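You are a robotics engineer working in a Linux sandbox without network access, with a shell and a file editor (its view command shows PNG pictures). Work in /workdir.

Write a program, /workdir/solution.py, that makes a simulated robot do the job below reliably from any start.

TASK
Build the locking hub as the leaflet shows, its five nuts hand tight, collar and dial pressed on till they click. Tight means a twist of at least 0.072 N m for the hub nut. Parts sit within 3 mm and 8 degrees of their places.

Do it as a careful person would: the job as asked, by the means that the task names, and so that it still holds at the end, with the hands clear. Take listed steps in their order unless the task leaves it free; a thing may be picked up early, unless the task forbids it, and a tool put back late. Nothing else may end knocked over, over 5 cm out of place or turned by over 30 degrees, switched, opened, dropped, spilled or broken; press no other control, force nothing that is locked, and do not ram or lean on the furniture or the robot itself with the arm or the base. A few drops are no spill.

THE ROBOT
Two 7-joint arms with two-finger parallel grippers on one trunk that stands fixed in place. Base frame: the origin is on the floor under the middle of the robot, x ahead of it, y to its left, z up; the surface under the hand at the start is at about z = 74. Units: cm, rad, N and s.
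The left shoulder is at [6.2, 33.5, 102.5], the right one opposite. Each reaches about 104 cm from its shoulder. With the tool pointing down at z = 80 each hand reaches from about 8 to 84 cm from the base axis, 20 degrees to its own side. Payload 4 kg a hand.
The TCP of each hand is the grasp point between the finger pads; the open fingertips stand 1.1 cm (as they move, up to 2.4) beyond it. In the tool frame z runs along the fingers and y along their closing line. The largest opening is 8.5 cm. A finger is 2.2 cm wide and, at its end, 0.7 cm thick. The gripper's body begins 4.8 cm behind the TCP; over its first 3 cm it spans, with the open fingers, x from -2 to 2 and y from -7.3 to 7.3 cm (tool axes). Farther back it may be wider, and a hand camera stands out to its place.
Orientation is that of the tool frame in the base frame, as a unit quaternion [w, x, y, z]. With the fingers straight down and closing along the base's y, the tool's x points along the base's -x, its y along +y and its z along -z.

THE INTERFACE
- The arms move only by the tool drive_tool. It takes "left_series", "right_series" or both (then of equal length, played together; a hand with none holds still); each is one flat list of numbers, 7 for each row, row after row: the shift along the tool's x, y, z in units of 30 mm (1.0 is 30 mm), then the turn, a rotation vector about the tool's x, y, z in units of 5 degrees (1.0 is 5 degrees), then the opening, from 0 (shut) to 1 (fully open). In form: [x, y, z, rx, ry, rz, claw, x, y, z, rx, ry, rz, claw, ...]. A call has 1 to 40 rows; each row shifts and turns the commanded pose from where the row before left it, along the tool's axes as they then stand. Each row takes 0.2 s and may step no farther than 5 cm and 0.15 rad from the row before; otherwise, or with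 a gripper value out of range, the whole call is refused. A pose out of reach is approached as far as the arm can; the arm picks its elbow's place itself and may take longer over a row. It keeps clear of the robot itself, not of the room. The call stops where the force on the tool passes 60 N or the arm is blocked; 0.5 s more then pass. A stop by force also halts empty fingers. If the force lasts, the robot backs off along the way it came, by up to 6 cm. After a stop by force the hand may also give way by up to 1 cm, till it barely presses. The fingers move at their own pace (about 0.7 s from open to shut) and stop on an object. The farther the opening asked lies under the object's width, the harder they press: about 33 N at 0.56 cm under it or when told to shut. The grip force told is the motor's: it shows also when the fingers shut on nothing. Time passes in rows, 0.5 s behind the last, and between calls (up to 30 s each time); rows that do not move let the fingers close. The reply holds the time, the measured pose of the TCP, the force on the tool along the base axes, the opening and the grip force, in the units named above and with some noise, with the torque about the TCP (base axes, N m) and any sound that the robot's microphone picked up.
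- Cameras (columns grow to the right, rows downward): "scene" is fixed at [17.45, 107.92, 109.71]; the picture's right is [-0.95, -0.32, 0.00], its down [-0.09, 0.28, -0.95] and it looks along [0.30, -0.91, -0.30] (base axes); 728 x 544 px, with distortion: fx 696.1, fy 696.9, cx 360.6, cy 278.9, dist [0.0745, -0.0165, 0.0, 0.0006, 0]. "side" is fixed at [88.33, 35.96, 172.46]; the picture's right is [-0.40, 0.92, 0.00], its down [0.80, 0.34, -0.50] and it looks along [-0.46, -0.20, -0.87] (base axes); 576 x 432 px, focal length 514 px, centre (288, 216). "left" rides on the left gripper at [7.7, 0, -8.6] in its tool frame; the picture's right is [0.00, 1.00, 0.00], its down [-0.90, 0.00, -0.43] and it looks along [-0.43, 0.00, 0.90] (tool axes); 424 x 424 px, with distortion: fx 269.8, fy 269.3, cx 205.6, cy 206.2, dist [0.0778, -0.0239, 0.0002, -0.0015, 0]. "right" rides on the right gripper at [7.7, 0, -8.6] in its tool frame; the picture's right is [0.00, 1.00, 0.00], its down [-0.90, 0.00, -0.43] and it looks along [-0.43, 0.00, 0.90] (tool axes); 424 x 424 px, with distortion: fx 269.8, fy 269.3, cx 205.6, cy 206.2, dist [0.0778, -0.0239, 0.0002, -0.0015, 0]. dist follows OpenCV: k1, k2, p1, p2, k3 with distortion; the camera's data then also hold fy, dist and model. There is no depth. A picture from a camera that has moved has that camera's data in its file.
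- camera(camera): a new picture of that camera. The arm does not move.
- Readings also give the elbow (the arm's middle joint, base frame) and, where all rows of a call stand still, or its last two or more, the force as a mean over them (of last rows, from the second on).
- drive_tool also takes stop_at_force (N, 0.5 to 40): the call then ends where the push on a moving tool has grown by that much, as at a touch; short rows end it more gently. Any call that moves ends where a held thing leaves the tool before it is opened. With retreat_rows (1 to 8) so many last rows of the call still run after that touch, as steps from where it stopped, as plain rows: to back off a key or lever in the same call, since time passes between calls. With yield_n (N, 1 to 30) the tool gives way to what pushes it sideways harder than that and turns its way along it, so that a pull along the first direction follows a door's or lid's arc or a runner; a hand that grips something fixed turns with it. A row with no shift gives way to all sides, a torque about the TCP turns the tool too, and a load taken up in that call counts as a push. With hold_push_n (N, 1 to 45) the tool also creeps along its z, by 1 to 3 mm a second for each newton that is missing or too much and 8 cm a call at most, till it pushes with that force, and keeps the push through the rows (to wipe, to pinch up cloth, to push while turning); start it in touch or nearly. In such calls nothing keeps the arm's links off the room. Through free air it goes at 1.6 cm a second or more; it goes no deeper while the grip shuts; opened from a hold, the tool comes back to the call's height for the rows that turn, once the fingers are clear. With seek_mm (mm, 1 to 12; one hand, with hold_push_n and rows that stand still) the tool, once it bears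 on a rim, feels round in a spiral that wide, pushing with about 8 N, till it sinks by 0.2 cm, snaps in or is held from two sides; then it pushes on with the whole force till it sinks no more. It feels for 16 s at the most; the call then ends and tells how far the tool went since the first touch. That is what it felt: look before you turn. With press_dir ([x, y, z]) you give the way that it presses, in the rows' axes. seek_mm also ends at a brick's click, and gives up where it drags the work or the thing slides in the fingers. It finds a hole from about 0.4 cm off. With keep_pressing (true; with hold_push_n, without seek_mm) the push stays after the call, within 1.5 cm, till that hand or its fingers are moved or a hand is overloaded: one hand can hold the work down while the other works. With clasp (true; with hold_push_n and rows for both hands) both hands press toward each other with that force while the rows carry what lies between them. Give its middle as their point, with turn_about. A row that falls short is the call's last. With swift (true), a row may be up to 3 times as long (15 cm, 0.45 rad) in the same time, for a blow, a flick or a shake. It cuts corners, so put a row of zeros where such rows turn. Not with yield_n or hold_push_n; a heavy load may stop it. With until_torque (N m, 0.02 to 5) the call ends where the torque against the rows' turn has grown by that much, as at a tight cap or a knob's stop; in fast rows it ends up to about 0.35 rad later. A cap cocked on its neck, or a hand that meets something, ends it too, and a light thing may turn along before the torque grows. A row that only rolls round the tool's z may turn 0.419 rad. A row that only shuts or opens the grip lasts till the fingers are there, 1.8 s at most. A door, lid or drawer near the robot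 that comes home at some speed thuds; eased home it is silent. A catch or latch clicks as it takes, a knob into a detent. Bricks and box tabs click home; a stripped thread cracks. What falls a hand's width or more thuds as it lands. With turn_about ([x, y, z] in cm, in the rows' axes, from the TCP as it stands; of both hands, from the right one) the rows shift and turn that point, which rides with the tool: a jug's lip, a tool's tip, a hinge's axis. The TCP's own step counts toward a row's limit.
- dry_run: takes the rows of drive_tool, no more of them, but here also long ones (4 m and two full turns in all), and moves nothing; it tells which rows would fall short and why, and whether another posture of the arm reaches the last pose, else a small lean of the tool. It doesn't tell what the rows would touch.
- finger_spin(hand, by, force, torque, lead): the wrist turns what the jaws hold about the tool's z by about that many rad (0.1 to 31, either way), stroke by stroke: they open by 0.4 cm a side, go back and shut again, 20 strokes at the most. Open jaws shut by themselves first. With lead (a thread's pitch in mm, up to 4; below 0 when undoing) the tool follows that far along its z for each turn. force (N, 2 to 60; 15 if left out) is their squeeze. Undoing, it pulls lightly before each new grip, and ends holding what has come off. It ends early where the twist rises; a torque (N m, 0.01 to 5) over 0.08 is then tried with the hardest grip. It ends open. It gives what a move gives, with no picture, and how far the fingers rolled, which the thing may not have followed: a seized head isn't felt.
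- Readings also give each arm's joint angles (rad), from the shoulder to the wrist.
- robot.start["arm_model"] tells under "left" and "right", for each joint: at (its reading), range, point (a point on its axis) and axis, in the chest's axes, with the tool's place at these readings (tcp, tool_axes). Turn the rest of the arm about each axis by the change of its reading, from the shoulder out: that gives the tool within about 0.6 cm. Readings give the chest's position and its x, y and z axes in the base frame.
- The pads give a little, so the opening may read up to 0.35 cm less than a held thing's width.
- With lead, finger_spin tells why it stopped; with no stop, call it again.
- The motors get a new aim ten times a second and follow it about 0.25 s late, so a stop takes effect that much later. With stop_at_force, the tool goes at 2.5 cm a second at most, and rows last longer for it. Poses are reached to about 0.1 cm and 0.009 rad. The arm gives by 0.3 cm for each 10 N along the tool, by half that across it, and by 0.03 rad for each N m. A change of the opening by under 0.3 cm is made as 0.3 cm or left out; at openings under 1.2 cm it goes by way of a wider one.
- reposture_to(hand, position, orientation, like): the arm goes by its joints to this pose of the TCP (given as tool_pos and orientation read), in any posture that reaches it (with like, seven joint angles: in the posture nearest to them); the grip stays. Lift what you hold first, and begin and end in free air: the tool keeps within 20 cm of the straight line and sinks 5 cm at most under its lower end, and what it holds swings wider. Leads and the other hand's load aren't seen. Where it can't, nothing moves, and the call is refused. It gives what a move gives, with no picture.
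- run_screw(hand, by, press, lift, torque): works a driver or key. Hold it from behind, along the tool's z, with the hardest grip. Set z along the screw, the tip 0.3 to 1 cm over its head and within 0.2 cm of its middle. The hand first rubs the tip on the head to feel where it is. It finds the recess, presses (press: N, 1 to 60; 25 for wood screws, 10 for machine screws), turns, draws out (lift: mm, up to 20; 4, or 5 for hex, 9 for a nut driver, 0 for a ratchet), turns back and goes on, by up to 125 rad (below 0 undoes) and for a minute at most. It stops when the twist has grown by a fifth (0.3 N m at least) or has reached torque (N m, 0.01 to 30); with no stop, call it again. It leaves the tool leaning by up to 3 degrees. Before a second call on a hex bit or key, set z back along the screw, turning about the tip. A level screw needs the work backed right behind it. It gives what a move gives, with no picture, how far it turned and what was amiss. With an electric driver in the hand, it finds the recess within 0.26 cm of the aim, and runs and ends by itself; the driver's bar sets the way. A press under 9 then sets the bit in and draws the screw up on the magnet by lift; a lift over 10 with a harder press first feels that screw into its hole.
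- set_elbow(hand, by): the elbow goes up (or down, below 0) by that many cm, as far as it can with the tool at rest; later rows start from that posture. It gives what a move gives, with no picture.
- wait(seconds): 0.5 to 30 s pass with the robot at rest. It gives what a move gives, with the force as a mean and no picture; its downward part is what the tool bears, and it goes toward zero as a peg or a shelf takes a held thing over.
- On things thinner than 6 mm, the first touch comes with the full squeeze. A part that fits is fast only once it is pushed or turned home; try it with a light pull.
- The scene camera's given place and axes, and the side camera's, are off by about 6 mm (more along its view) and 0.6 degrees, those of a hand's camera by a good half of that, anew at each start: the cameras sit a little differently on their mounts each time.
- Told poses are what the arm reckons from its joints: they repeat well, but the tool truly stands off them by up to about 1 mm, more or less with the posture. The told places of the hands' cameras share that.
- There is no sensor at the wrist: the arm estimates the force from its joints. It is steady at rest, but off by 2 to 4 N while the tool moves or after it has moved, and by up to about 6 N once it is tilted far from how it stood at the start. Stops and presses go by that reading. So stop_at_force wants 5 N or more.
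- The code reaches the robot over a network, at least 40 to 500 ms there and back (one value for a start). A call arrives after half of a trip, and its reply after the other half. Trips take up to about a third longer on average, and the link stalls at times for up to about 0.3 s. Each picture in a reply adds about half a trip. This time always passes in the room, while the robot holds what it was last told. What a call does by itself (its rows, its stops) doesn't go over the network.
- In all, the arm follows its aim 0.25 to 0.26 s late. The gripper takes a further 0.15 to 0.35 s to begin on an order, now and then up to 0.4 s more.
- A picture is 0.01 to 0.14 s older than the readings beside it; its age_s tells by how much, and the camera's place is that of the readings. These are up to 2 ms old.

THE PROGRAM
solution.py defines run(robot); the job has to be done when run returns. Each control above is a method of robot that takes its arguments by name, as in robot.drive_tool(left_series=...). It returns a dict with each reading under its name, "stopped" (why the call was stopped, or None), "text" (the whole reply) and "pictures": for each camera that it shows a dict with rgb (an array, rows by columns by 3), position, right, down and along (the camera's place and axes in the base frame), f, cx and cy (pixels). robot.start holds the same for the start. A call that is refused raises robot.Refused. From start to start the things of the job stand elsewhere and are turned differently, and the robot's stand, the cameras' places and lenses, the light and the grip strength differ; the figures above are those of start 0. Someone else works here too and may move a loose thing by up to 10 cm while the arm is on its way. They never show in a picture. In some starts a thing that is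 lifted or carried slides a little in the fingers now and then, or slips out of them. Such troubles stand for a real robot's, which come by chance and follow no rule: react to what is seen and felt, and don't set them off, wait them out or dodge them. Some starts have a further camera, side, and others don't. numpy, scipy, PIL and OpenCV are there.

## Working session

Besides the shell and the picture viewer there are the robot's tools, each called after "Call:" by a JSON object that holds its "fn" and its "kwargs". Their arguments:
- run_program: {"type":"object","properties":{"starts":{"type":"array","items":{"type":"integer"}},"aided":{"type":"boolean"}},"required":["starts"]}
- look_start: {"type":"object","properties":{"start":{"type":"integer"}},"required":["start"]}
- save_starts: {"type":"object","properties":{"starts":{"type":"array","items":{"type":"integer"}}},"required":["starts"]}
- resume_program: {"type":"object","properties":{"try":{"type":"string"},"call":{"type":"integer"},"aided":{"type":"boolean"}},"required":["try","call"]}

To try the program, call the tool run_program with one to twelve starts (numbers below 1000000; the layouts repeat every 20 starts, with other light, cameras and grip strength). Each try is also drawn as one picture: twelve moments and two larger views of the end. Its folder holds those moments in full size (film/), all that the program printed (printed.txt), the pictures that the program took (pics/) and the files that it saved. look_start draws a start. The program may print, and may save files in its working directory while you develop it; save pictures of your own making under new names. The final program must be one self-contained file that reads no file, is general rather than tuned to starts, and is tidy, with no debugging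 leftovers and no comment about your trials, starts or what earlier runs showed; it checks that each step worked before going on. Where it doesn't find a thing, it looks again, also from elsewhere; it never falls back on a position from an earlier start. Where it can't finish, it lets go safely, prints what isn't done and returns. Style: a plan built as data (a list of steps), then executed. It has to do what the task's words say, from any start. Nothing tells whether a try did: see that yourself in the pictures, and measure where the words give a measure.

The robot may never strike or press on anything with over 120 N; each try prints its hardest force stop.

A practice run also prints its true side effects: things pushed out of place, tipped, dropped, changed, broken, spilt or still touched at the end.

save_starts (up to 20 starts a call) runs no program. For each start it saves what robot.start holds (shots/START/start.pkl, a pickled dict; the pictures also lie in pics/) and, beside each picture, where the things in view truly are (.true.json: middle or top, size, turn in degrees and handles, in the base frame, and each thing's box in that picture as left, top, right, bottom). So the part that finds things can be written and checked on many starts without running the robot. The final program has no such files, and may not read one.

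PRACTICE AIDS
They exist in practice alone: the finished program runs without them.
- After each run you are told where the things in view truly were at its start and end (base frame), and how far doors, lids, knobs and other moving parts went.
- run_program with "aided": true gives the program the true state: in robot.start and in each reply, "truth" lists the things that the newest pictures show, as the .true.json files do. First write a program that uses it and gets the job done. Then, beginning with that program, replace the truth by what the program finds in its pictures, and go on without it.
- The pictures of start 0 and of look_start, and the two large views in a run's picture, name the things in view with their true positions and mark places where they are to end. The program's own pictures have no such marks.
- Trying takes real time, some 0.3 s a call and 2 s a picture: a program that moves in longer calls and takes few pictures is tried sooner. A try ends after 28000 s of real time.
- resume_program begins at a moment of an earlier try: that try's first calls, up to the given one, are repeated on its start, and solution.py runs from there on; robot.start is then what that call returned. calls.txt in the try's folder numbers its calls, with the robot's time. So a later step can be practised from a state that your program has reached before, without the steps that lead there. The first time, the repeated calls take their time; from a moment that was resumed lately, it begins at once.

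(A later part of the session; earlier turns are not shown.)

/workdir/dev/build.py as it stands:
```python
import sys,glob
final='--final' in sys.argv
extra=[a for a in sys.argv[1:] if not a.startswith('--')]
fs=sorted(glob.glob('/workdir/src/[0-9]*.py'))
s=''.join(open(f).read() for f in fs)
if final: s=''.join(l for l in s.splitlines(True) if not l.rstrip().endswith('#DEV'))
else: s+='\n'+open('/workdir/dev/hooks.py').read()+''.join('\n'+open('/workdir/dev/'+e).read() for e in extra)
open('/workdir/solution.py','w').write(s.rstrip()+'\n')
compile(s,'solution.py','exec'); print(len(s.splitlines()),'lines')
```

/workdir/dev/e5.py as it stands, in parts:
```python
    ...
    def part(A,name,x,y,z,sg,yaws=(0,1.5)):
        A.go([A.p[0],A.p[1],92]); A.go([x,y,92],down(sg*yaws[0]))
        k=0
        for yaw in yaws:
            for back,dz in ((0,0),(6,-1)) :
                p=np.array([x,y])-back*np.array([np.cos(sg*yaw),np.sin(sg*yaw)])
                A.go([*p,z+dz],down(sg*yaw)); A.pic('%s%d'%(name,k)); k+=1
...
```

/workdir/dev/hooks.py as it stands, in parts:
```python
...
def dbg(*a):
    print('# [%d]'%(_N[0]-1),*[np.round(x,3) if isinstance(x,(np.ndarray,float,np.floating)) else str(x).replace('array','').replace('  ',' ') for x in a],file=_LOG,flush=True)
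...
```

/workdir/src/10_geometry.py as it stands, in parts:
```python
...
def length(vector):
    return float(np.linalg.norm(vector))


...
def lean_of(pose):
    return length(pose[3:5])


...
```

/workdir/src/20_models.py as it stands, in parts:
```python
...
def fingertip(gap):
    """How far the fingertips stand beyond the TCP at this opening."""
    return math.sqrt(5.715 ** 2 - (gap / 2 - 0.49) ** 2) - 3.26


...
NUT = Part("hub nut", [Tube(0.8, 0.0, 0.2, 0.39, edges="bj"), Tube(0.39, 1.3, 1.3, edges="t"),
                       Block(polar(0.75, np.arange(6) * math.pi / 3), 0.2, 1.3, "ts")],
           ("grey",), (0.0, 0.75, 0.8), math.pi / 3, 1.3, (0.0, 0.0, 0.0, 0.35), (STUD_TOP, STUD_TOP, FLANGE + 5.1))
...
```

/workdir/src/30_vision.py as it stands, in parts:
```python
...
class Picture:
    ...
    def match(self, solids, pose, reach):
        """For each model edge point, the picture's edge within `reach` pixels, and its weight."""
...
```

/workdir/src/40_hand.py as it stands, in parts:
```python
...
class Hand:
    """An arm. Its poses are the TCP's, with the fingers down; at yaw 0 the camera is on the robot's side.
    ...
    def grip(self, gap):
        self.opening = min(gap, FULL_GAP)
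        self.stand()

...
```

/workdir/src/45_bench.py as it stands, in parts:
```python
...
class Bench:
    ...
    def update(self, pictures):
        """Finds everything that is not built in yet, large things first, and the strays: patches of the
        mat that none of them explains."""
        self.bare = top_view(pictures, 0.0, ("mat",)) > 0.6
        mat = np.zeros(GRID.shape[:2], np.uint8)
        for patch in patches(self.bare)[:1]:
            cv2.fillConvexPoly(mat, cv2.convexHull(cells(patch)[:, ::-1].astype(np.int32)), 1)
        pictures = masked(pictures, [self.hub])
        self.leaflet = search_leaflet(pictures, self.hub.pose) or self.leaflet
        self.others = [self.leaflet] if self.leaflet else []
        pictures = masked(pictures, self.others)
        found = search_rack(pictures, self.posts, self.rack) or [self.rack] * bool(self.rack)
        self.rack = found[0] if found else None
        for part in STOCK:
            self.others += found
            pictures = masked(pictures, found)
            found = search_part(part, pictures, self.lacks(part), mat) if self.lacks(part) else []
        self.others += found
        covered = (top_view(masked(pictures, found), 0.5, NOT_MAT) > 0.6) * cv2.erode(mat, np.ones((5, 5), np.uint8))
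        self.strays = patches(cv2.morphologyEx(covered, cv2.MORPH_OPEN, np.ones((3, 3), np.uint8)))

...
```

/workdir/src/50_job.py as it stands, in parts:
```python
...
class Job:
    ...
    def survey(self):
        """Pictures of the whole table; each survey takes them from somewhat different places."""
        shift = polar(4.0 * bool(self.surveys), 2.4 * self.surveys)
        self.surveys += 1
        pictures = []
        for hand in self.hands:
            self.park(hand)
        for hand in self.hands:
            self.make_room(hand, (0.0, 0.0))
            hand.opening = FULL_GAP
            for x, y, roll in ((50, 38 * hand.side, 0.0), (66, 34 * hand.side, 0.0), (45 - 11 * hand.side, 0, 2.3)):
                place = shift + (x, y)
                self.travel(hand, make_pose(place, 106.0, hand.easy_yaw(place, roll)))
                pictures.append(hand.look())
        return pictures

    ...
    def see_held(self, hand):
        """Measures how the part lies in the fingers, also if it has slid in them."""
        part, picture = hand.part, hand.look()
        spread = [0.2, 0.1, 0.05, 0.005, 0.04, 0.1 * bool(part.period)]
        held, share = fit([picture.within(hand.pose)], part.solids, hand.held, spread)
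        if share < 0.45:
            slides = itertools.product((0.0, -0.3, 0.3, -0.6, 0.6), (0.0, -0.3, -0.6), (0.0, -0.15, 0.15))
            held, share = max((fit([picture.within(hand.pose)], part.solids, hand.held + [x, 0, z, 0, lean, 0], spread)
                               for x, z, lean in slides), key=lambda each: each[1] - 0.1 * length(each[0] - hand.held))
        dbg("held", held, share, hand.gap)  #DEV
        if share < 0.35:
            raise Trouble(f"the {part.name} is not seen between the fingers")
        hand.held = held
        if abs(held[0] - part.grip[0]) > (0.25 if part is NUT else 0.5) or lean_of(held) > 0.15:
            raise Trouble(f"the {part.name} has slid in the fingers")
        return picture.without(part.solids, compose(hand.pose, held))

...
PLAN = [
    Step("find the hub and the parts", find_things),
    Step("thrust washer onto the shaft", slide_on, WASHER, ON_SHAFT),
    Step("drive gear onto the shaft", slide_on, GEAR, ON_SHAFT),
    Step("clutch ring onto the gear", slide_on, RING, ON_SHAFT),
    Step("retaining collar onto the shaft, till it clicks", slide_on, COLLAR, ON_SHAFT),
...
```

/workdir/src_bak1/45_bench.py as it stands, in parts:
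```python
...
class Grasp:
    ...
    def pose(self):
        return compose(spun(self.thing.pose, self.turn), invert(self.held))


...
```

View /workdir/dev/a.png

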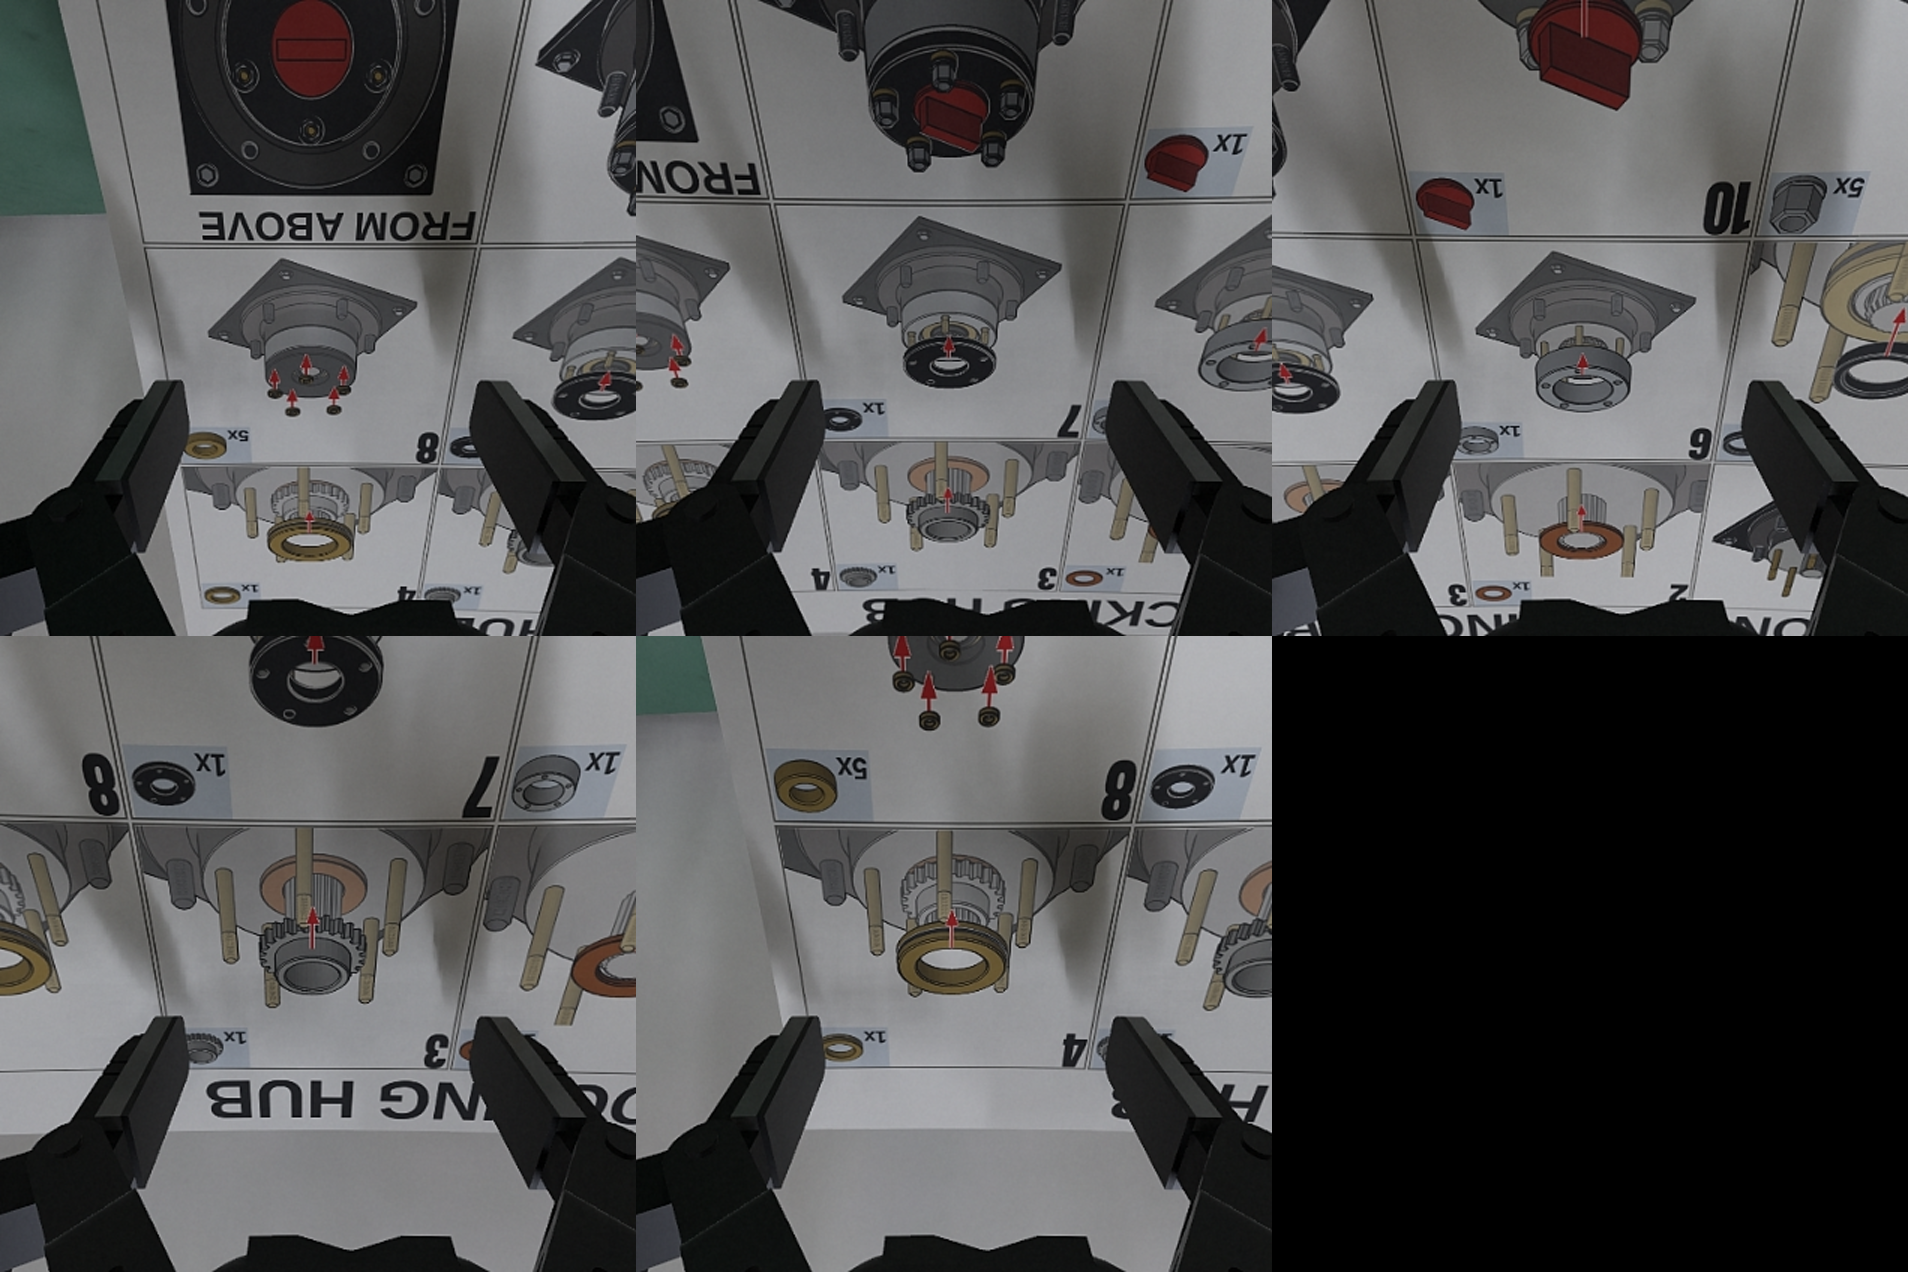

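```bash
cd /workdir && python - <<'E'
s=open('src/50_job.py').read()
s=s.replace('''        hand.held = held
        if abs(held[0] - part.grip[0]) > (0.25 if part is NUT else 0.5) or lean_of(held) > 0.15:
''','''        hand.held = held
        sunk = -held[2] - fingertip(part.width) - max(part.grip[3], 0.08)
        if abs(held[0] - part.grip[0]) > (0.3 if part is NUT else 0.5) or sunk > 0.3 or lean_of(held) > 0.15:
''')
open('src/50_job.py','w').write(s)
s=open('src/45_bench.py').read()
s=s.replace("cv2.erode(mat, np.ones((5, 5), np.uint8))","cv2.erode(mat, np.ones((15, 15), np.uint8))")
open('src/45_bench.py','w').write(s)
E
cat > dev/x3.py <<'E'
_CH=dict(arm=False,done=set(),rng=None,steps=range(1,7),p=0.8,last=7)
exec(open('/workdir/dev/chaos.txt').read())
_drive=Hand.drive; _offer=Job.offer; _run=run
def drive(self,rows,**o):
    if _CH['arm'] and self.part and not o and len(rows)>=4 and length(np.array(rows)[:,:2].sum(0))>0.5:
        _CH['arm']=False; k=_CH['rng'].integers(0,len(rows)-1); n=len(rows)
        rows=[list(r) for r in rows[:k+3]]
        for r in rows[k:]: r[6]=min(1,(self.width+2)/8.5)
        _drive(self,rows); _drive(self,[[0]*7]); dbg('CHAOS',self.part.name,k,n,self.pose[:3]-self.hub[:3]); return "the held thing left the tool"
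    return _drive(self,rows,**o)
def offer(self,hand,step,*a):
    k=PLAN.index(step)
    _CH['arm']=k in _CH['steps'] and k not in _CH['done'] and _CH['rng'].random()<_CH['p']; _CH['done'].add(k)
    try: return _offer(self,hand,step,*a)
    finally: _CH['arm']=False
Hand.drive=drive; Job.offer=offer
def run(robot):
    _CH['rng']=np.random.default_rng(int(robot.start['pictures']['scene']['rgb'].astype(int).sum())%100000)
    if 'keep' in _CH: PLAN[:]=[PLAN[k] for k in _CH['keep']]
    _run(robot)
E
echo "_CH.update(keep=range(7),steps=range(1,7),p=0.8)" > dev/chaos.txt
cat > dev/ev.py <<'E'
import sys,re,glob
for d in sorted(sum([glob.glob(f'/workdir/runs/{a}*') for a in sys.argv[1:] if a[0]!='-'],[])):
    print('==',d.split('/')[-1])
    for l in open(d+'/motion.txt'):
        l=re.sub(r'\s+',' ',l).replace('[ ','[').replace(' ]',']')
        l=re.sub(r'(\d\.\d)\d+(?=[ \],])',lambda m:m[0] if float(m[0])<1 and False else m[0][:len(m[1])+1],l)
        if 'TROUBLE' in l: print(' T',re.sub(r'## call (\d+) t [\d.]+ (\w+ \w+).* TROUBLE',r'c\1 \2:',l)[:130]) if 'left the f' not in l or '-a' in sys.argv else 0
        elif 'CHAOS' in l: print(l[2:].replace('CHAOS','DROP'))
        elif ' search ' in l:
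            m=re.match(r'# (\[\d+\]) search \w+ (\w+) (\[.*?\]) ([\d.]+) found (\[.*?\]) tilt (\d+) ([-\d.]+) true (.*)',l)
            if float(m[7])>.25 or '-a' in sys.argv: print('  ',m[1],'span',m[4],m[5],m[6],'sh',m[7],m[8])
        elif ' grasp ' in l and 'True' in l: print('  ',l[2:].replace('grasp ','g ').replace('True ',''))
E
python dev/build.py x3.py; python dev/ev.py 019_start89
```

```text
1628 lines
== 019_start89
   [60] span 6.88 [29.44 20.21 74.6] 0 sh 0.80 ([29.4, 20.2, 74.6], 0) 
   [73] span 6.88 [33.02 12.02 75.34] 10 sh 0.77 ([33.0, 12.0, 75.4], 8) 
   [73] g left [29.52 10.96 77.01 -0. 0. 1.86] 0.54 3.45 
   [77] span 6.88 [37.49 28.03 74.6] 0 sh 0.79 ([37.5, 28.0, 74.6], 0) 
```

Call:
{"fn": "run_program", "kwargs": {"starts": [90,91,92,93,94,95], "aided": true}}

```text
start 90: the program ran to its end; ended at 1102 s after 473 calls; force stops 0; side effects: none; picture: runs/020_start90/film.png
truly, at the start (base frame, cm): thrust washer middle [49.9, -21.7, 77.2], turned -96.0 degrees; drive gear middle [33.0, -1.3, 75.2], turned -166.0 degrees; clutch ring middle [31.3, 40.5, 74.7], turned -67.0 degrees; hub body middle [42.7, 26.3, 75.7], turned -38.0 degrees; hub cover middle [51.7, 42.1, 74.6], turned -6.0 degrees; stud spacer middle [45.0, -11.7, 77.2], turned -96.0 degrees; stud spacer middle [44.5, -16.6, 77.2], turned -96.0 degrees; stud spacer middle [43.9, -21.6, 77.2], turned -96.0 degrees; stud spacer middle [51.3, -11.2, 77.2], turned -96.0 degrees; stud spacer middle [50.8, -15.5, 77.2], turned -96.0 degrees; retaining collar middle [29.5, 31.9, 74.4], turned -16.0 degrees; hub nut middle [28.0, -26.6, 74.6], turned 164.0 degrees; hub nut middle [32.1, 6.0, 74.6], turned 95.0 degrees; hub nut middle [57.8,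 11.3, 74.6], turned 75.0 degrees; hub nut middle [25.5, 5.2, 74.6], turned 60.0 degrees; hub nut middle [53.1, 8.3, 74.6], turned -19.0 degrees
truly, at the end (base frame, cm): thrust washer middle [42.5, 11.0, 79.4], turned -32.0 degrees; drive gear middle [42.5, 11.0, 80.8], turned -129.0 degrees; clutch ring middle [42.4, 11.0, 81.3], turned -97.0 degrees; hub body middle [42.5, 11.0, 80.9], turned 54.0 degrees; hub cover middle [42.4, 11.0, 83.2], turned -18.0 degrees; stud spacer middle [45.0, -11.7, 77.2], turned -96.0 degrees; stud spacer middle [44.5, -16.6, 77.2], turned -96.0 degrees; stud spacer middle [43.9, -21.6, 77.2], turned -96.0 degrees; stud spacer middle [51.3, -11.2, 77.2], turned -96.0 degrees; stud spacer middle [50.8, -15.5, 77.2], turned -96.0 degrees; retaining collar middle [42.5, 11.0, 82.4], turned -86.0 degrees; hub nut middle [28.0, -26.6, 74.6], turned 164.0 degrees; hub nut middle [32.1, 6.0, 74.6], turned 95.0 degrees; hub nut middle [57.8, 11.3, 74.6], turned 75.0 degrees; hub nut middle [25.5, 5.2, 74.6], turned 60.0 degrees; hub nut middle [53.1, 8.3, 74.6], turned -19.0 degrees
thrust washer onto the shaft: the thrust washer has left the fingers
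thrust washer onto the shaft: the fingers shut to 1.8 cm, which does not fit the thrust washer
clutch ring onto the gear: the clutch ring has left the fingers
retaining collar onto the shaft, till it clicks: the retaining collar has left the fingers
hub body over the studs: the hub body has left the fingers
hub cover over the studs: the hub cover has left the fingers
The hub is built.

start 91: the program ran to its end; ended at 557 s after 246 calls; force stops 0; side effects: none; picture: runs/020_start91/film.png
truly, at the start (base frame, cm): thrust washer middle [47.2, -25.8, 77.2], turned -78.0 degrees; drive gear middle [31.8, 36.7, 75.2], turned 18.0 degrees; clutch ring middle [33.0, 21.1, 74.7], turned 66.0 degrees; hub body middle [45.3, 21.0, 75.7], turned -91.0 degrees; hub cover middle [48.0, 42.9, 74.6], turned -147.0 degrees; stud spacer middle [39.4, -17.8, 77.2], turned -78.0 degrees; stud spacer middle [40.4, -22.7, 77.2], turned -78.0 degrees; stud spacer middle [41.5, -27.6, 77.2], turned -78.0 degrees; stud spacer middle [45.2, -15.4, 77.2], turned -78.0 degrees; stud spacer middle [46.1, -19.7, 77.2], turned -78.0 degrees; retaining collar middle [28.5, 44.7, 74.4], turned -31.0 degrees; hub nut middle [27.5, 6.7, 74.6], turned -57.0 degrees; hub nut middle [25.2, -0.9, 74.6], turned -175.0 degrees; hub nut middle [29.7, -17.7, 74.6], turned 17.0 degrees; hub nut middle [30.5, -36.0, 74.6], turned -147.0 degrees; hub nut middle [23.2, 9.8, 74.6], turned -100.0 degrees
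truly, at the end (base frame, cm): thrust washer middle [42.5, 1.0, 79.4], turned -146.0 degrees; drive gear middle [78.9, 25.1, 75.2], turned -121.0 degrees; clutch ring middle [33.0, 21.1, 74.7], turned 66.0 degrees; hub body middle [45.3, 21.0, 75.7], turned -91.0 degrees; hub cover middle [48.0, 42.9, 74.6], turned -147.0 degrees; stud spacer middle [39.4, -17.8, 77.2], turned -78.0 degrees; stud spacer middle [40.4, -22.7, 77.2], turned -78.0 degrees; stud spacer middle [45.2, -15.4, 77.2], turned -78.0 degrees; stud spacer middle [46.1, -19.7, 77.2], turned -78.0 degrees; retaining collar middle [28.5, 44.7, 74.4], turned -31.0 degrees; hub nut middle [27.5, 6.7, 74.6], turned -57.0 degrees; hub nut middle [25.2, -0.9, 74.6], turned -175.0 degrees; hub nut middle [29.7, -17.7, 74.6], turned 17.0 degrees; hub nut middle [30.5, -36.0, 74.6], turned -147.0 degrees; hub nut middle [23.2, 9.8, 74.6], turned -100.0 degrees; hub dial middle [36.9, -44.2, 75.5], turned -165.0 degrees
thrust washer onto the shaft: the thrust washer has left the fingers
drive gear onto the shaft: the drive gear has left the fingers
drive gear onto the shaft: the drive gear is not where it was set down
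drive gear onto the shaft: the left hand fell short
drive gear onto the shaft: the left hand fell short
drive gear onto the shaft: the left hand fell short
clear the hands: the left hand fell short
Not done: drive gear onto the shaft; clutch ring onto the gear; retaining collar onto the shaft, till it clicks; hub body over the studs; hub cover over the studs

start 92: the program ran to its end; ended at 844 s after 355 calls; force stops 0; side effects: none; picture: runs/020_start92/film.png
truly, at the start (base frame, cm): thrust washer middle [62.5, -21.3, 77.2], turned -75.0 degrees; drive gear middle [40.8, -12.7, 75.2], turned 48.0 degrees; clutch ring middle [30.4, 13.5, 74.7], turned 137.0 degrees; hub body middle [63.8, 14.1, 75.7], turned -81.0 degrees; hub cover middle [50.8, 35.5, 74.6], turned 146.0 degrees; stud spacer middle [54.3, -13.8, 77.2], turned -75.0 degrees; stud spacer middle [55.6, -18.6, 77.2], turned -75.0 degrees; stud spacer middle [56.9, -23.4, 77.2], turned -75.0 degrees; stud spacer middle [60.0, -11.0, 77.2], turned -75.0 degrees; stud spacer middle [61.1, -15.3, 77.2], turned -75.0 degrees; retaining collar middle [36.5, 38.9, 74.4], turned 47.0 degrees; hub nut middle [48.3, 17.8, 74.6], turned -93.0 degrees; hub nut middle [70.6, -28.0, 74.6], turned 111.0 degrees; hub nut middle [39.5, -21.2, 74.6], turned 104.0 degrees; hub nut middle [44.2, -25.8, 74.6], turned 114.0 degrees; hub nut middle [41.5, -1.6, 74.6], turned 119.0 degrees
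truly, at the end (base frame, cm): thrust washer middle [52.5, 1.0, 79.4], turned -147.0 degrees; drive gear middle [65.7, -34.3, 75.2], turned 87.0 degrees; clutch ring middle [30.4, 13.5, 74.7], turned 137.0 degrees; hub body middle [63.8, 14.1, 75.7], turned -81.0 degrees; hub cover middle [50.8, 35.5, 74.6], turned 146.0 degrees; stud spacer middle [54.3, -13.8, 77.2], turned -75.0 degrees; stud spacer middle [55.6, -18.6, 77.2], turned -75.0 degrees; stud spacer middle [56.9, -23.4, 77.2], turned -75.0 degrees; stud spacer middle [60.0, -11.0, 77.2], turned -75.0 degrees; stud spacer middle [61.1, -15.3, 77.2], turned -75.0 degrees; retaining collar middle [36.5, 38.9, 74.4], turned 47.0 degrees; hub nut middle [48.3, 17.8, 74.6], turned -93.0 degrees; hub nut middle [70.6, -28.0, 74.6], turned 111.0 degrees; hub nut middle [39.5, -21.2, 74.6], turned 104.0 degrees; hub nut middle [44.2, -25.8, 74.6], turned 114.0 degrees; hub nut middle [41.5, -1.6, 74.6], turned 119.0 degrees
thrust washer onto the shaft: the thrust washer has left the fingers
drive gear onto the shaft: the drive gear is not where it was seen
drive gear onto the shaft: the right hand fell short
drive gear onto the shaft: the drive gear is not where it was set down
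drive gear onto the shaft: the fingers met something beside the drive gear
drive gear onto the shaft: the drive gear is not where it was set down
Not done: drive gear onto the shaft; clutch ring onto the gear; retaining collar onto the shaft, till it clicks; hub body over the studs; hub cover over the studs

start 93: the program ran to its end; ended at 1069 s after 395 calls; force stops 0; side effects: none; picture: runs/020_start93/film.png
truly, at the start (base frame, cm): thrust washer middle [56.0, -24.0, 77.2], turned -97.0 degrees; drive gear middle [42.7, 17.8, 75.2], turned -62.0 degrees; clutch ring middle [49.4, 36.0, 74.7], turned -95.0 degrees; hub body middle [60.0, 23.0, 75.7], turned 24.0 degrees; hub cover middle [63.1, 45.0, 74.6], turned 83.0 degrees; stud spacer middle [51.2, -13.9, 77.2], turned -97.0 degrees; stud spacer middle [50.6, -18.9, 77.2], turned -97.0 degrees; stud spacer middle [50.0, -23.9, 77.2], turned -97.0 degrees; stud spacer middle [57.5, -13.5, 77.2], turned -97.0 degrees; stud spacer middle [56.9, -17.9, 77.2], turned -97.0 degrees; retaining collar middle [47.8, 26.6, 74.4], turned -169.0 degrees; hub nut middle [36.3, 10.5, 74.6], turned 89.0 degrees; hub nut middle [39.3, -2.2, 74.6], turned 11.0 degrees; hub nut middle [69.8, -28.6, 74.6], turned -145.0 degrees; hub nut middle [39.9, -7.5, 74.6], turned 78.0 degrees; hub nut middle [62.3, -3.3, 74.6], turned 166.0 degrees
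truly, at the end (base frame, cm): thrust washer middle [52.5, 6.0, 79.4], turned -156.0 degrees; drive gear middle [68.4, 63.5, 75.2], turned 91.0 degrees; clutch ring middle [49.4, 36.0, 74.7], turned -95.0 degrees; hub body middle [60.0, 23.0, 75.7], turned 24.0 degrees; hub cover middle [63.1, 45.0, 74.6], turned 83.0 degrees; stud spacer middle [51.2, -13.9, 77.2], turned -97.0 degrees; stud spacer middle [50.6, -18.9, 77.2], turned -97.0 degrees; stud spacer middle [50.0, -23.9, 77.2], turned -97.0 degrees; stud spacer middle [57.5, -13.5, 77.2], turned -97.0 degrees; stud spacer middle [56.9, -17.9, 77.2], turned -97.0 degrees; retaining collar middle [47.8, 26.6, 74.4], turned -169.0 degrees; hub nut middle [36.3, 10.5, 74.6], turned 89.0 degrees; hub nut middle [39.3, -2.2, 74.6], turned 11.0 degrees; hub nut middle [69.8, -28.6, 74.6], turned -145.0 degrees; hub nut middle [39.9, -7.5, 74.6], turned 78.0 degrees; hub nut middle [62.3, -3.3, 74.6], turned 166.0 degrees
thrust washer onto the shaft: the thrust washer has left the fingers
drive gear onto the shaft: the drive gear has left the fingers
drive gear onto the shaft: the drive gear is not where it was set down
drive gear onto the shaft: the drive gear is not where it was set down
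drive gear onto the shaft: it is not in sight
drive gear onto the shaft: it is not in sight
Not done: drive gear onto the shaft; clutch ring onto the gear; retaining collar onto the shaft, till it clicks; hub body over the studs; hub cover over the studs

start 94: the program ran to its end; ended at 1267 s after 514 calls; force stops 0; side effects: lh gear on the floor; picture: runs/020_start94/film.png
truly, at the start (base frame, cm): thrust washer middle [52.7, -19.7, 77.2], turned -67.0 degrees; drive gear middle [30.4, 17.6, 75.2], turned 103.0 degrees; clutch ring middle [34.7, 47.3, 74.7], turned -172.0 degrees; hub body middle [45.1, 25.4, 75.7], turned 168.0 degrees; hub cover middle [60.5, 56.1, 74.6], turned -112.0 degrees; stud spacer middle [43.5, -13.4, 77.2], turned -67.0 degrees; stud spacer middle [45.4, -18.0, 77.2], turned -67.0 degrees; stud spacer middle [47.4, -22.6, 77.2], turned -67.0 degrees; stud spacer middle [48.7, -9.8, 77.2], turned -67.0 degrees; stud spacer middle [50.4, -13.9, 77.2], turned -67.0 degrees; retaining collar middle [45.6, 39.2, 74.4], turned 20.0 degrees; hub nut middle [33.4, 10.0, 74.6], turned -54.0 degrees; hub nut middle [44.6, -34.5, 74.6], turned 122.0 degrees; hub nut middle [38.2, -30.1, 74.6], turned 147.0 degrees; hub nut middle [57.2, 10.6, 74.6], turned 29.0 degrees; hub nut middle [70.0, -24.5, 74.6], turned 23.0 degrees
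truly, at the end (base frame, cm): thrust washer middle [47.5, 11.0, 79.4], turned -91.0 degrees; drive gear middle [35.5, 15.8, 2.3], turned 143.0 degrees; clutch ring middle [34.7, 47.3, 74.7], turned -172.0 degrees; hub body middle [45.1, 25.4, 75.7], turned 168.0 degrees; hub cover middle [60.5, 56.1, 74.6], turned -112.0 degrees; stud spacer middle [43.5, -13.4, 77.2], turned -67.0 degrees; stud spacer middle [45.4, -18.0, 77.2], turned -67.0 degrees; stud spacer middle [47.4, -22.6, 77.2], turned -67.0 degrees; stud spacer middle [48.7, -9.8, 77.2], turned -67.0 degrees; stud spacer middle [50.4, -13.9, 77.2], turned -67.0 degrees; retaining collar middle [45.6, 39.2, 74.4], turned 20.0 degrees; hub nut middle [33.4, 10.0, 74.6], turned -54.0 degrees; hub nut middle [44.6, -34.5, 74.6], turned 122.0 degrees; hub nut middle [38.2, -30.1, 74.6], turned 147.0 degrees; hub nut middle [57.2, 10.6, 74.6], turned 29.0 degrees; hub nut middle [70.0, -24.5, 74.6], turned 23.0 degrees
thrust washer onto the shaft: the thrust washer has left the fingers
drive gear onto the shaft: the drive gear has left the fingers
drive gear onto the shaft: the fingers shut to 0.0 cm, which does not fit the drive gear
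drive gear onto the shaft: it is not in sight
drive gear onto the shaft: the fingers shut to 0.0 cm, which does not fit the drive gear
drive gear onto the shaft: the fingers shut to 0.0 cm, which does not fit the drive gear
Not done: drive gear onto the shaft; clutch ring onto the gear; retaining collar onto the shaft, till it clicks; hub body over the studs; hub cover over the studs

start 95: the program ran to its end; ended at 1189 s after 484 calls; force stops 0; side effects: none; picture: runs/020_start95/film.png
truly, at the start (base frame, cm): thrust washer middle [59.1, -21.7, 77.2], turned -99.0 degrees; drive gear middle [30.6, 13.9, 75.2], turned -64.0 degrees; clutch ring middle [32.3, 1.7, 74.7], turned -83.0 degrees; hub body middle [39.4, 29.9, 75.7], turned -104.0 degrees; hub cover middle [44.0, 53.2, 74.6], turned 165.0 degrees; stud spacer middle [54.6, -11.5, 77.2], turned -99.0 degrees; stud spacer middle [53.8, -16.5, 77.2], turned -99.0 degrees; stud spacer middle [53.1, -21.4, 77.2], turned -99.0 degrees; stud spacer middle [60.9, -11.3, 77.2], turned -99.0 degrees; stud spacer middle [60.2, -15.6, 77.2], turned -99.0 degrees; retaining collar middle [62.2, 20.8, 74.4], turned 121.0 degrees; hub nut middle [40.2, -7.4, 74.6], turned 85.0 degrees; hub nut middle [58.6, 9.0, 74.6], turned -126.0 degrees; hub nut middle [35.4, -4.9, 74.6], turned 37.0 degrees; hub nut middle [46.0, -7.6, 74.6], turned -28.0 degrees; hub nut middle [26.7, -20.3, 74.6], turned 170.0 degrees
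truly, at the end (base frame, cm): 
thrust washer onto the shaft: the thrust washer has left the fingers
thrust washer onto the shaft: it is not in sight
thrust washer onto the shaft: the fingers shut to 1.2 cm, which does not fit the thrust washer
drive gear onto the shaft: the drive gear has left the fingers
drive gear onto the shaft: the drive gear is not where it was set down
drive gear onto the shaft: the drive gear is not where it was set down
drive gear onto the shaft: the left hand fell short
drive gear onto the shaft: the left hand fell short
Not done: drive gear onto the shaft; clutch ring onto the gear; retaining collar onto the shaft, till it clicks; hub body over the studs; hub cover over the studs
```

```bash
cd /workdir; python dev/ev.py 020 | cut -c1-150
```

```text
== 020_start90
[20] DROP thrust washer 21 24 [-0.05 0.52 15.02] 
   [30] span 13.0 [44.02 5.81 79.33] 25 sh 0.64 ([44.1, 5.9, 79.3], 25) 
   [34] span 2.0 [44.03 5.87 79.31] 25 sh 0.68 ([44.1, 5.9, 79.3], 25) 
   [34] g left [44.3 5.07 81.05 0.42 0.14 1.89] 2.59 5.2 
 T c92 thrust washer: the fingers shut to 1.8 cm, which does not fit the thrust washer 
   [44] span 13.0 [44.82 6.70 79.4] 0 sh 0.74 ([44.9, 6.8, 79.4], 0) 
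   [48] span 2.0 [44.86 6.76 79.4] 0 sh 0.73 ([44.9, 6.8, 79.4], 0) 
   [49] g left [45.42 5.85 81.12 0.21 0.13 2.13] 3.39 5.2 
   [54] span 4.1 [40.58 50.43 74.2] 0 sh 0.80 ([40.6, 50.5, 74.2], 0) 
[69] DROP clutch ring 0 23 [-5.98 23.85 6.7] 
   [79] span 4.7 [32.97 39.23 74.7] 0 sh 0.69 ([33.0, 39.3, 74.7], 0) 
[88] DROP retaining collar 4 16 [-8.09 14.97 13.64] 
   [98] span 3.4 [32.95 28.35 74.4] 0 sh 0.86 ([33.0, 28.4, 74.4], 0) 
[107] DROP hub body 3 8 [-3.72 2.53 16.35] 
   [117] span 13.0 [44.16 16.02 81.58] 47 sh 0.66 ([44.2, 16.2, 81.5], 46) 
   [121] span 2.0 [44.14 16.01 81.44] 45 sh 0.71 ([44.2, 16.2, 81.5], 46) 
   [121] g left [48.66 15.98 82.55 -0.85 0.28 1.25] 1.45 2.18 
   [125] span 6.9 [45.05 57.97 75.7] 0 sh 0.78 ([45.0, 58.0, 75.7], 0) 
[134] DROP hub cover 12 26 [3.49 12.69 14.82] 
   [144] span 6.88 [51.10 26.67 74.6] 0 sh 0.79 ([51.1, 26.8, 74.6], 0) 
== 020_start91
[20] DROP thrust washer 1 22 [5.19 -21.14 6.9] 
   [34] span 11.0 [47.59 -23.25 77.10] 26 sh 0.64 ([47.5, -23.2, 77.1], 27) 
   [38] span 2.0 [47.55 -23.25 77.11] 26 sh 0.66 ([47.5, -23.2, 77.1], 27) 
   [38] g right [47.55 -23.25 78.51 -0. 0. -1.64] 0.46 5.2 
   [42] span 4.1 [49.40 -37.99 74.2] 0 sh 0.81 ([49.4, -38.0, 74.2], 0) 
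[51] DROP drive gear 10 27 [-0.41 19.34 8.07] 
   [61] span 5.5 [34.8 29.62 75.16] 179 sh 0.74 None 
   [61] g left [34.82 29.02 76.75 0.45 0.01 1.60] 5.39 5.3 
 T c199 drive gear: the drive gear is not where it was set down 
   [75] span 5.25 [62.91 26.96 75.22] 180 sh 0.73 None 
   [75] g left [62.82 26.36 76.81 0.44 -0.06 1.42] 5.37 5.3 
 T c243 drive gear: the left hand fell short 
 T c244 drive gear: the left hand fell short 
 T c245 drive gear: the left hand fell short 
== 020_start92
[20] DROP thrust washer 3 20 [8.18 -15.23 10.55] 
   [36] span 11.0 [61.13 -15.37 75.8] 0 sh 0.81 ([61.1, -15.5, 76.0], 0) 
   [40] span 2.0 [61.08 -15.40 75.8] 0 sh 0.81 ([61.1, -15.5, 76.0], 0) 
   [41] g right [61.11 -15.45 77.73 -0. 0. -1.62] 2.09 5.2 
   [46] span 4.1 [61.58 -35.02 74.2] 0 sh 0.81 ([61.5, -35.1, 74.2], 0) 
 T c150 drive gear: the drive gear is not where it was seen 
   [63] span 4.15 [34.49 -5.24 75.18] 180 sh 0.73 ([34.4, -5.3, 75.2], 0) 
   [63] g right [34.05 -4.83 76.77 -0.30 -0.32 -0.75] 5.34 5.3 
   [67] span 4.15 [51.71 -38.96 75.09] 179 sh 0.81 ([51.7, -39.0, 75.2], 180) 
   [67] g right [51.76 -38.37 76.68 -0.44 0.04 -1.66] 5.32 5.3 
 T c213 drive gear: the right hand fell short 
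   [80] span 4.15 [59.73 -34.75 75.11] 179 sh 0.81 None 
   [80] g right [60.16 -34.33 76.70 -0.31 0.32 -2.36] 5.31 5.3 
 T c258 drive gear: the drive gear is not where it was set down 
   [94] span 4.15 [75.32 -41.17 75.21] 179 sh 0.87 ([75.2, -41.3, 75.2], 180) 
   [94] g right [75.37 -40.57 76.80 -0.44 0.03 -1.65] 5.32 5.3 
   [98] span 4.15 [70.35 -40.16 76.18] 111 sh 0.40 None 
   [98] g right [70.45 -39.90 77.55 -0.42 0.15 -1.93] 1.75 5.3 
 T c308 drive gear: the fingers met something beside the drive gear 
   [108] span 4.15 [71.30 -40.41 75.18] 179 sh 0.81 ([71.2, -40.5, 75.2], 180) 
   [108] g right [71.35 -39.81 76.77 -0.44 0.03 -1.64] 5.32 5.3 
   [112] span 4.15 [64.95 -35.22 76.84] 87 sh 0.33 ([65.7, -34.3, 75.2], 180) 
 T c352 drive gear: the drive gear is not where it was set down 
== 020_start93
[20] DROP thrust washer 2 22 [3.90 -23.20 6.84] 
   [34] span 11.0 [56.36 -19.66 77.14] 29 sh 0.67 ([56.4, -19.7, 77.1], 27) 
   [38] span 2.0 [56.36 -19.62 77.12] 26 sh 0.61 ([56.4, -19.7, 77.1], 27) 
   [38] g right [56.61 -19.08 78.52 -0. 0. -1.99] 1.36 5.2 
   [42] span 4.1 [39.08 -18.48 74.2] 0 sh 0.71 ([39.1, -18.5, 74.2], 0) 
[51] DROP drive gear 4 7 [-0.17 -0.51 16.53] 
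   [61] span 4.15 [53.56 31.45 75.19] 179 sh 0.78 ([53.6, 31.5, 75.2], 180) 
   [61] g left [53.34 32.00 76.78 -0.41 -0.16 5.09] 5.30 5.3 
   [65] span 4.15 [54.61 51.36 77.11] 99 sh 0.37 None 
 T c196 drive gear: the drive gear is not where it was set down 
   [75] span 4.15 [55.80 51.79 75.10] 179 sh 0.77 None 
   [75] g left [56.00 51.21 76.69 0.42 0.14 1.89] 5.38 5.3 
 T c240 drive gear: the drive gear is not where it was set down 
   [93] span 13.0 [59.29 5.01 78.86] 86 sh 0.26 ([68.4, 63.5, 75.2], 180) 
 T c325 drive gear: it is not in sight 
 T c392 drive gear: it is not in sight 
== 020_start94
[20] DROP thrust washer 21 24 [-0.10 0.52 15.12] 
   [30] span 13.0 [49.08 6.03 79.3] 27 sh 0.61 ([49.1, 6.0, 79.3], 27) 
   [34] span 2.0 [49.04 6.06 79.33] 26 sh 0.61 ([49.1, 6.0, 79.3], 27) 
   [34] g left [49.32 5.27 81.07 0.42 0.15 1.91] 2.55 5.2 
   [38] span 4.1 [31.55 -2.07 74.2] 0 sh 0.78 ([31.6, -2.2, 74.2], 0) 
[47] DROP drive gear 6 10 [-2.30 0.26 15.68] 
   [57] span 13.0 [46.71 20.85 79.86] 110 sh 0.27 ([35.5, 15.8, 2.3], 121) 
   [61] span 2.0 [45.72 21.06 79.67] 100 sh 0.27 ([35.5, 15.8, 2.3], 121) 
   [69] span 9.4 [45.37 19.86 80.04] 97 sh 0.42 ([35.5, 15.8, 2.3], 121) 
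   [73] span 2.0 [43.94 19.02 80.05] 107 sh 0.33 ([35.5, 15.8, 2.3], 121) 
   [77] span 9.38 [58.99 56.98 77.25] 74 sh 0.26 ([35.5, 15.8, 2.3], 121) 
   [89] span 6.57 [23.47 -21.48 76.40] 118 sh 0.38 ([35.5, 15.8, 2.3], 121) 
   [89] g right [23.76 -21.48 77.81 -0.00 0.45 -3.13] 2.09 5.3 
 T c245 drive gear: the fingers shut to 0.0 cm, which does not fit the drive gear 
   [107] span 9.4 [49.00 19.08 78.59] 123 sh 0.39 ([35.5, 15.8, 2.3], 121) 
   [123] span 6.57 [24.34 -16.90 77.56] 123 sh 0.30 ([35.5, 15.8, 2.3], 121) 
 T c323 drive gear: it is not in sight 
   [133] span 13.0 [46.77 20.83 79.92] 109 sh 0.26 ([35.5, 15.8, 2.3], 121) 
   [137] span 2.0 [46.67 21.14 79.35] 109 sh 0.28 ([35.5, 15.8, 2.3], 121) 
   [145] span 9.4 [48.80 18.89 78.23] 122 sh 0.37 ([35.5, 15.8, 2.3], 121) 
   [149] span 2.0 [47.87 19.11 78.89] 75 sh 0.26 ([35.5, 15.8, 2.3], 121) 
   [165] span 6.57 [23.98 -25.91 76.78] 123 sh 0.35 ([35.5, 15.8, 2.3], 121) 
   [165] g right [24.29 -25.91 78.22 -0.00 0.45 -3.13] 2.38 5.3 
 T c420 drive gear: the fingers shut to 0.0 cm, which does not fit the drive gear 
   [175] span 13.0 [46.68 20.64 79.30] 126 sh 0.30 ([35.5, 15.8, 2.3], 121) 
   [179] span 2.0 [45.39 20.77 79.81] 105 sh 0.33 ([35.5, 15.8, 2.3], 121) 
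   [187] span 9.4 [44.25 19.97 79.91] 96 sh 0.5 ([35.5, 15.8, 2.3], 121) 
   [191] span 2.0 [44.15 19.11 80.00] 106 sh 0.37 ([35.5, 15.8, 2.3], 121) 
   [203] span 6.57 [23.48 -24.56 76.51] 115 sh 0.37 ([35.5, 15.8, 2.3], 121) 
   [203] g left [44.14 19.44 81.48 -0. 0. 1.59] 2.36 5.3 
 T c510 drive gear: the fingers shut to 0.0 cm, which does not fit the drive gear 
== 020_start95
[20] DROP thrust washer 11 24 [6.99 -11.60 14.36] 
 T c138 thrust washer: it is not in sight 
   [76] span 3.75 [55.43 -6.96 75.55] 34 sh 0.34 ([55.4, -7.0, 75.4], 30) 
   [104] g right [55.43 -6.96 77.70 -0. 0. -1.70] 4.07 5.2 
 T c243 thrust washer: the fingers shut to 1.2 cm, which does not fit the thrust washer 
   [114] span 5.0 [57.59 -8.10 75.57] 32 sh 0.63 ([57.6, -8.0, 75.6], 36) 
   [114] g right [57.66 -7.63 77.45 -0.24 0.03 -1.71] 2.34 5.2 
   [118] span 4.1 [51.12 -33.52 74.2] 0 sh 0.73 ([51.1, -33.5, 74.2], 0) 
[127] DROP drive gear 3 11 [-9.05 2.98 15.76] 
   [137] span 4.15 [36.09 16.59 75.16] 180 sh 0.79 ([36.1, 16.6, 75.2], 0) 
   [137] g left [36.69 16.64 76.75 -0.03 0.44 3.22] 5.34 5.3 
   [141] span 4.15 [55.32 33.53 75.17] 179 sh 0.80 ([55.3, 33.5, 75.2], 180) 
   [141] g left [55.31 32.94 76.76 0.45 -0.01 1.54] 5.30 5.3 
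   [145] span 4.15 [60.23 31.05 76.83] 68 sh 0.28 ([60.8, 29.9, 75.2], 180) 
 T c393 drive gear: the drive gear is not where it was set down 
   [155] span 4.15 [60.78 29.89 75.10] 180 sh 0.83 ([60.8, 29.9, 75.2], 180) 
   [155] g left [60.73 29.29 76.69 0.44 -0.04 1.47] 5.35 5.3 
   [159] span 4.15 [58.79 35.93 76.43] 111 sh 0.31 ([59.3, 35.1, 75.2], 180) 
 T c437 drive gear: the drive gear is not where it was set down 
   [169] span 4.15 [59.32 35.06 75.10] 180 sh 0.70 ([59.3, 35.1, 75.2], 180) 
   [169] g left [59.32 34.47 76.69 0.45 0. 1.57] 5.32 5.3 
 T c480 drive gear: the left hand fell short 
 T c481 drive gear: the left hand fell short 
```

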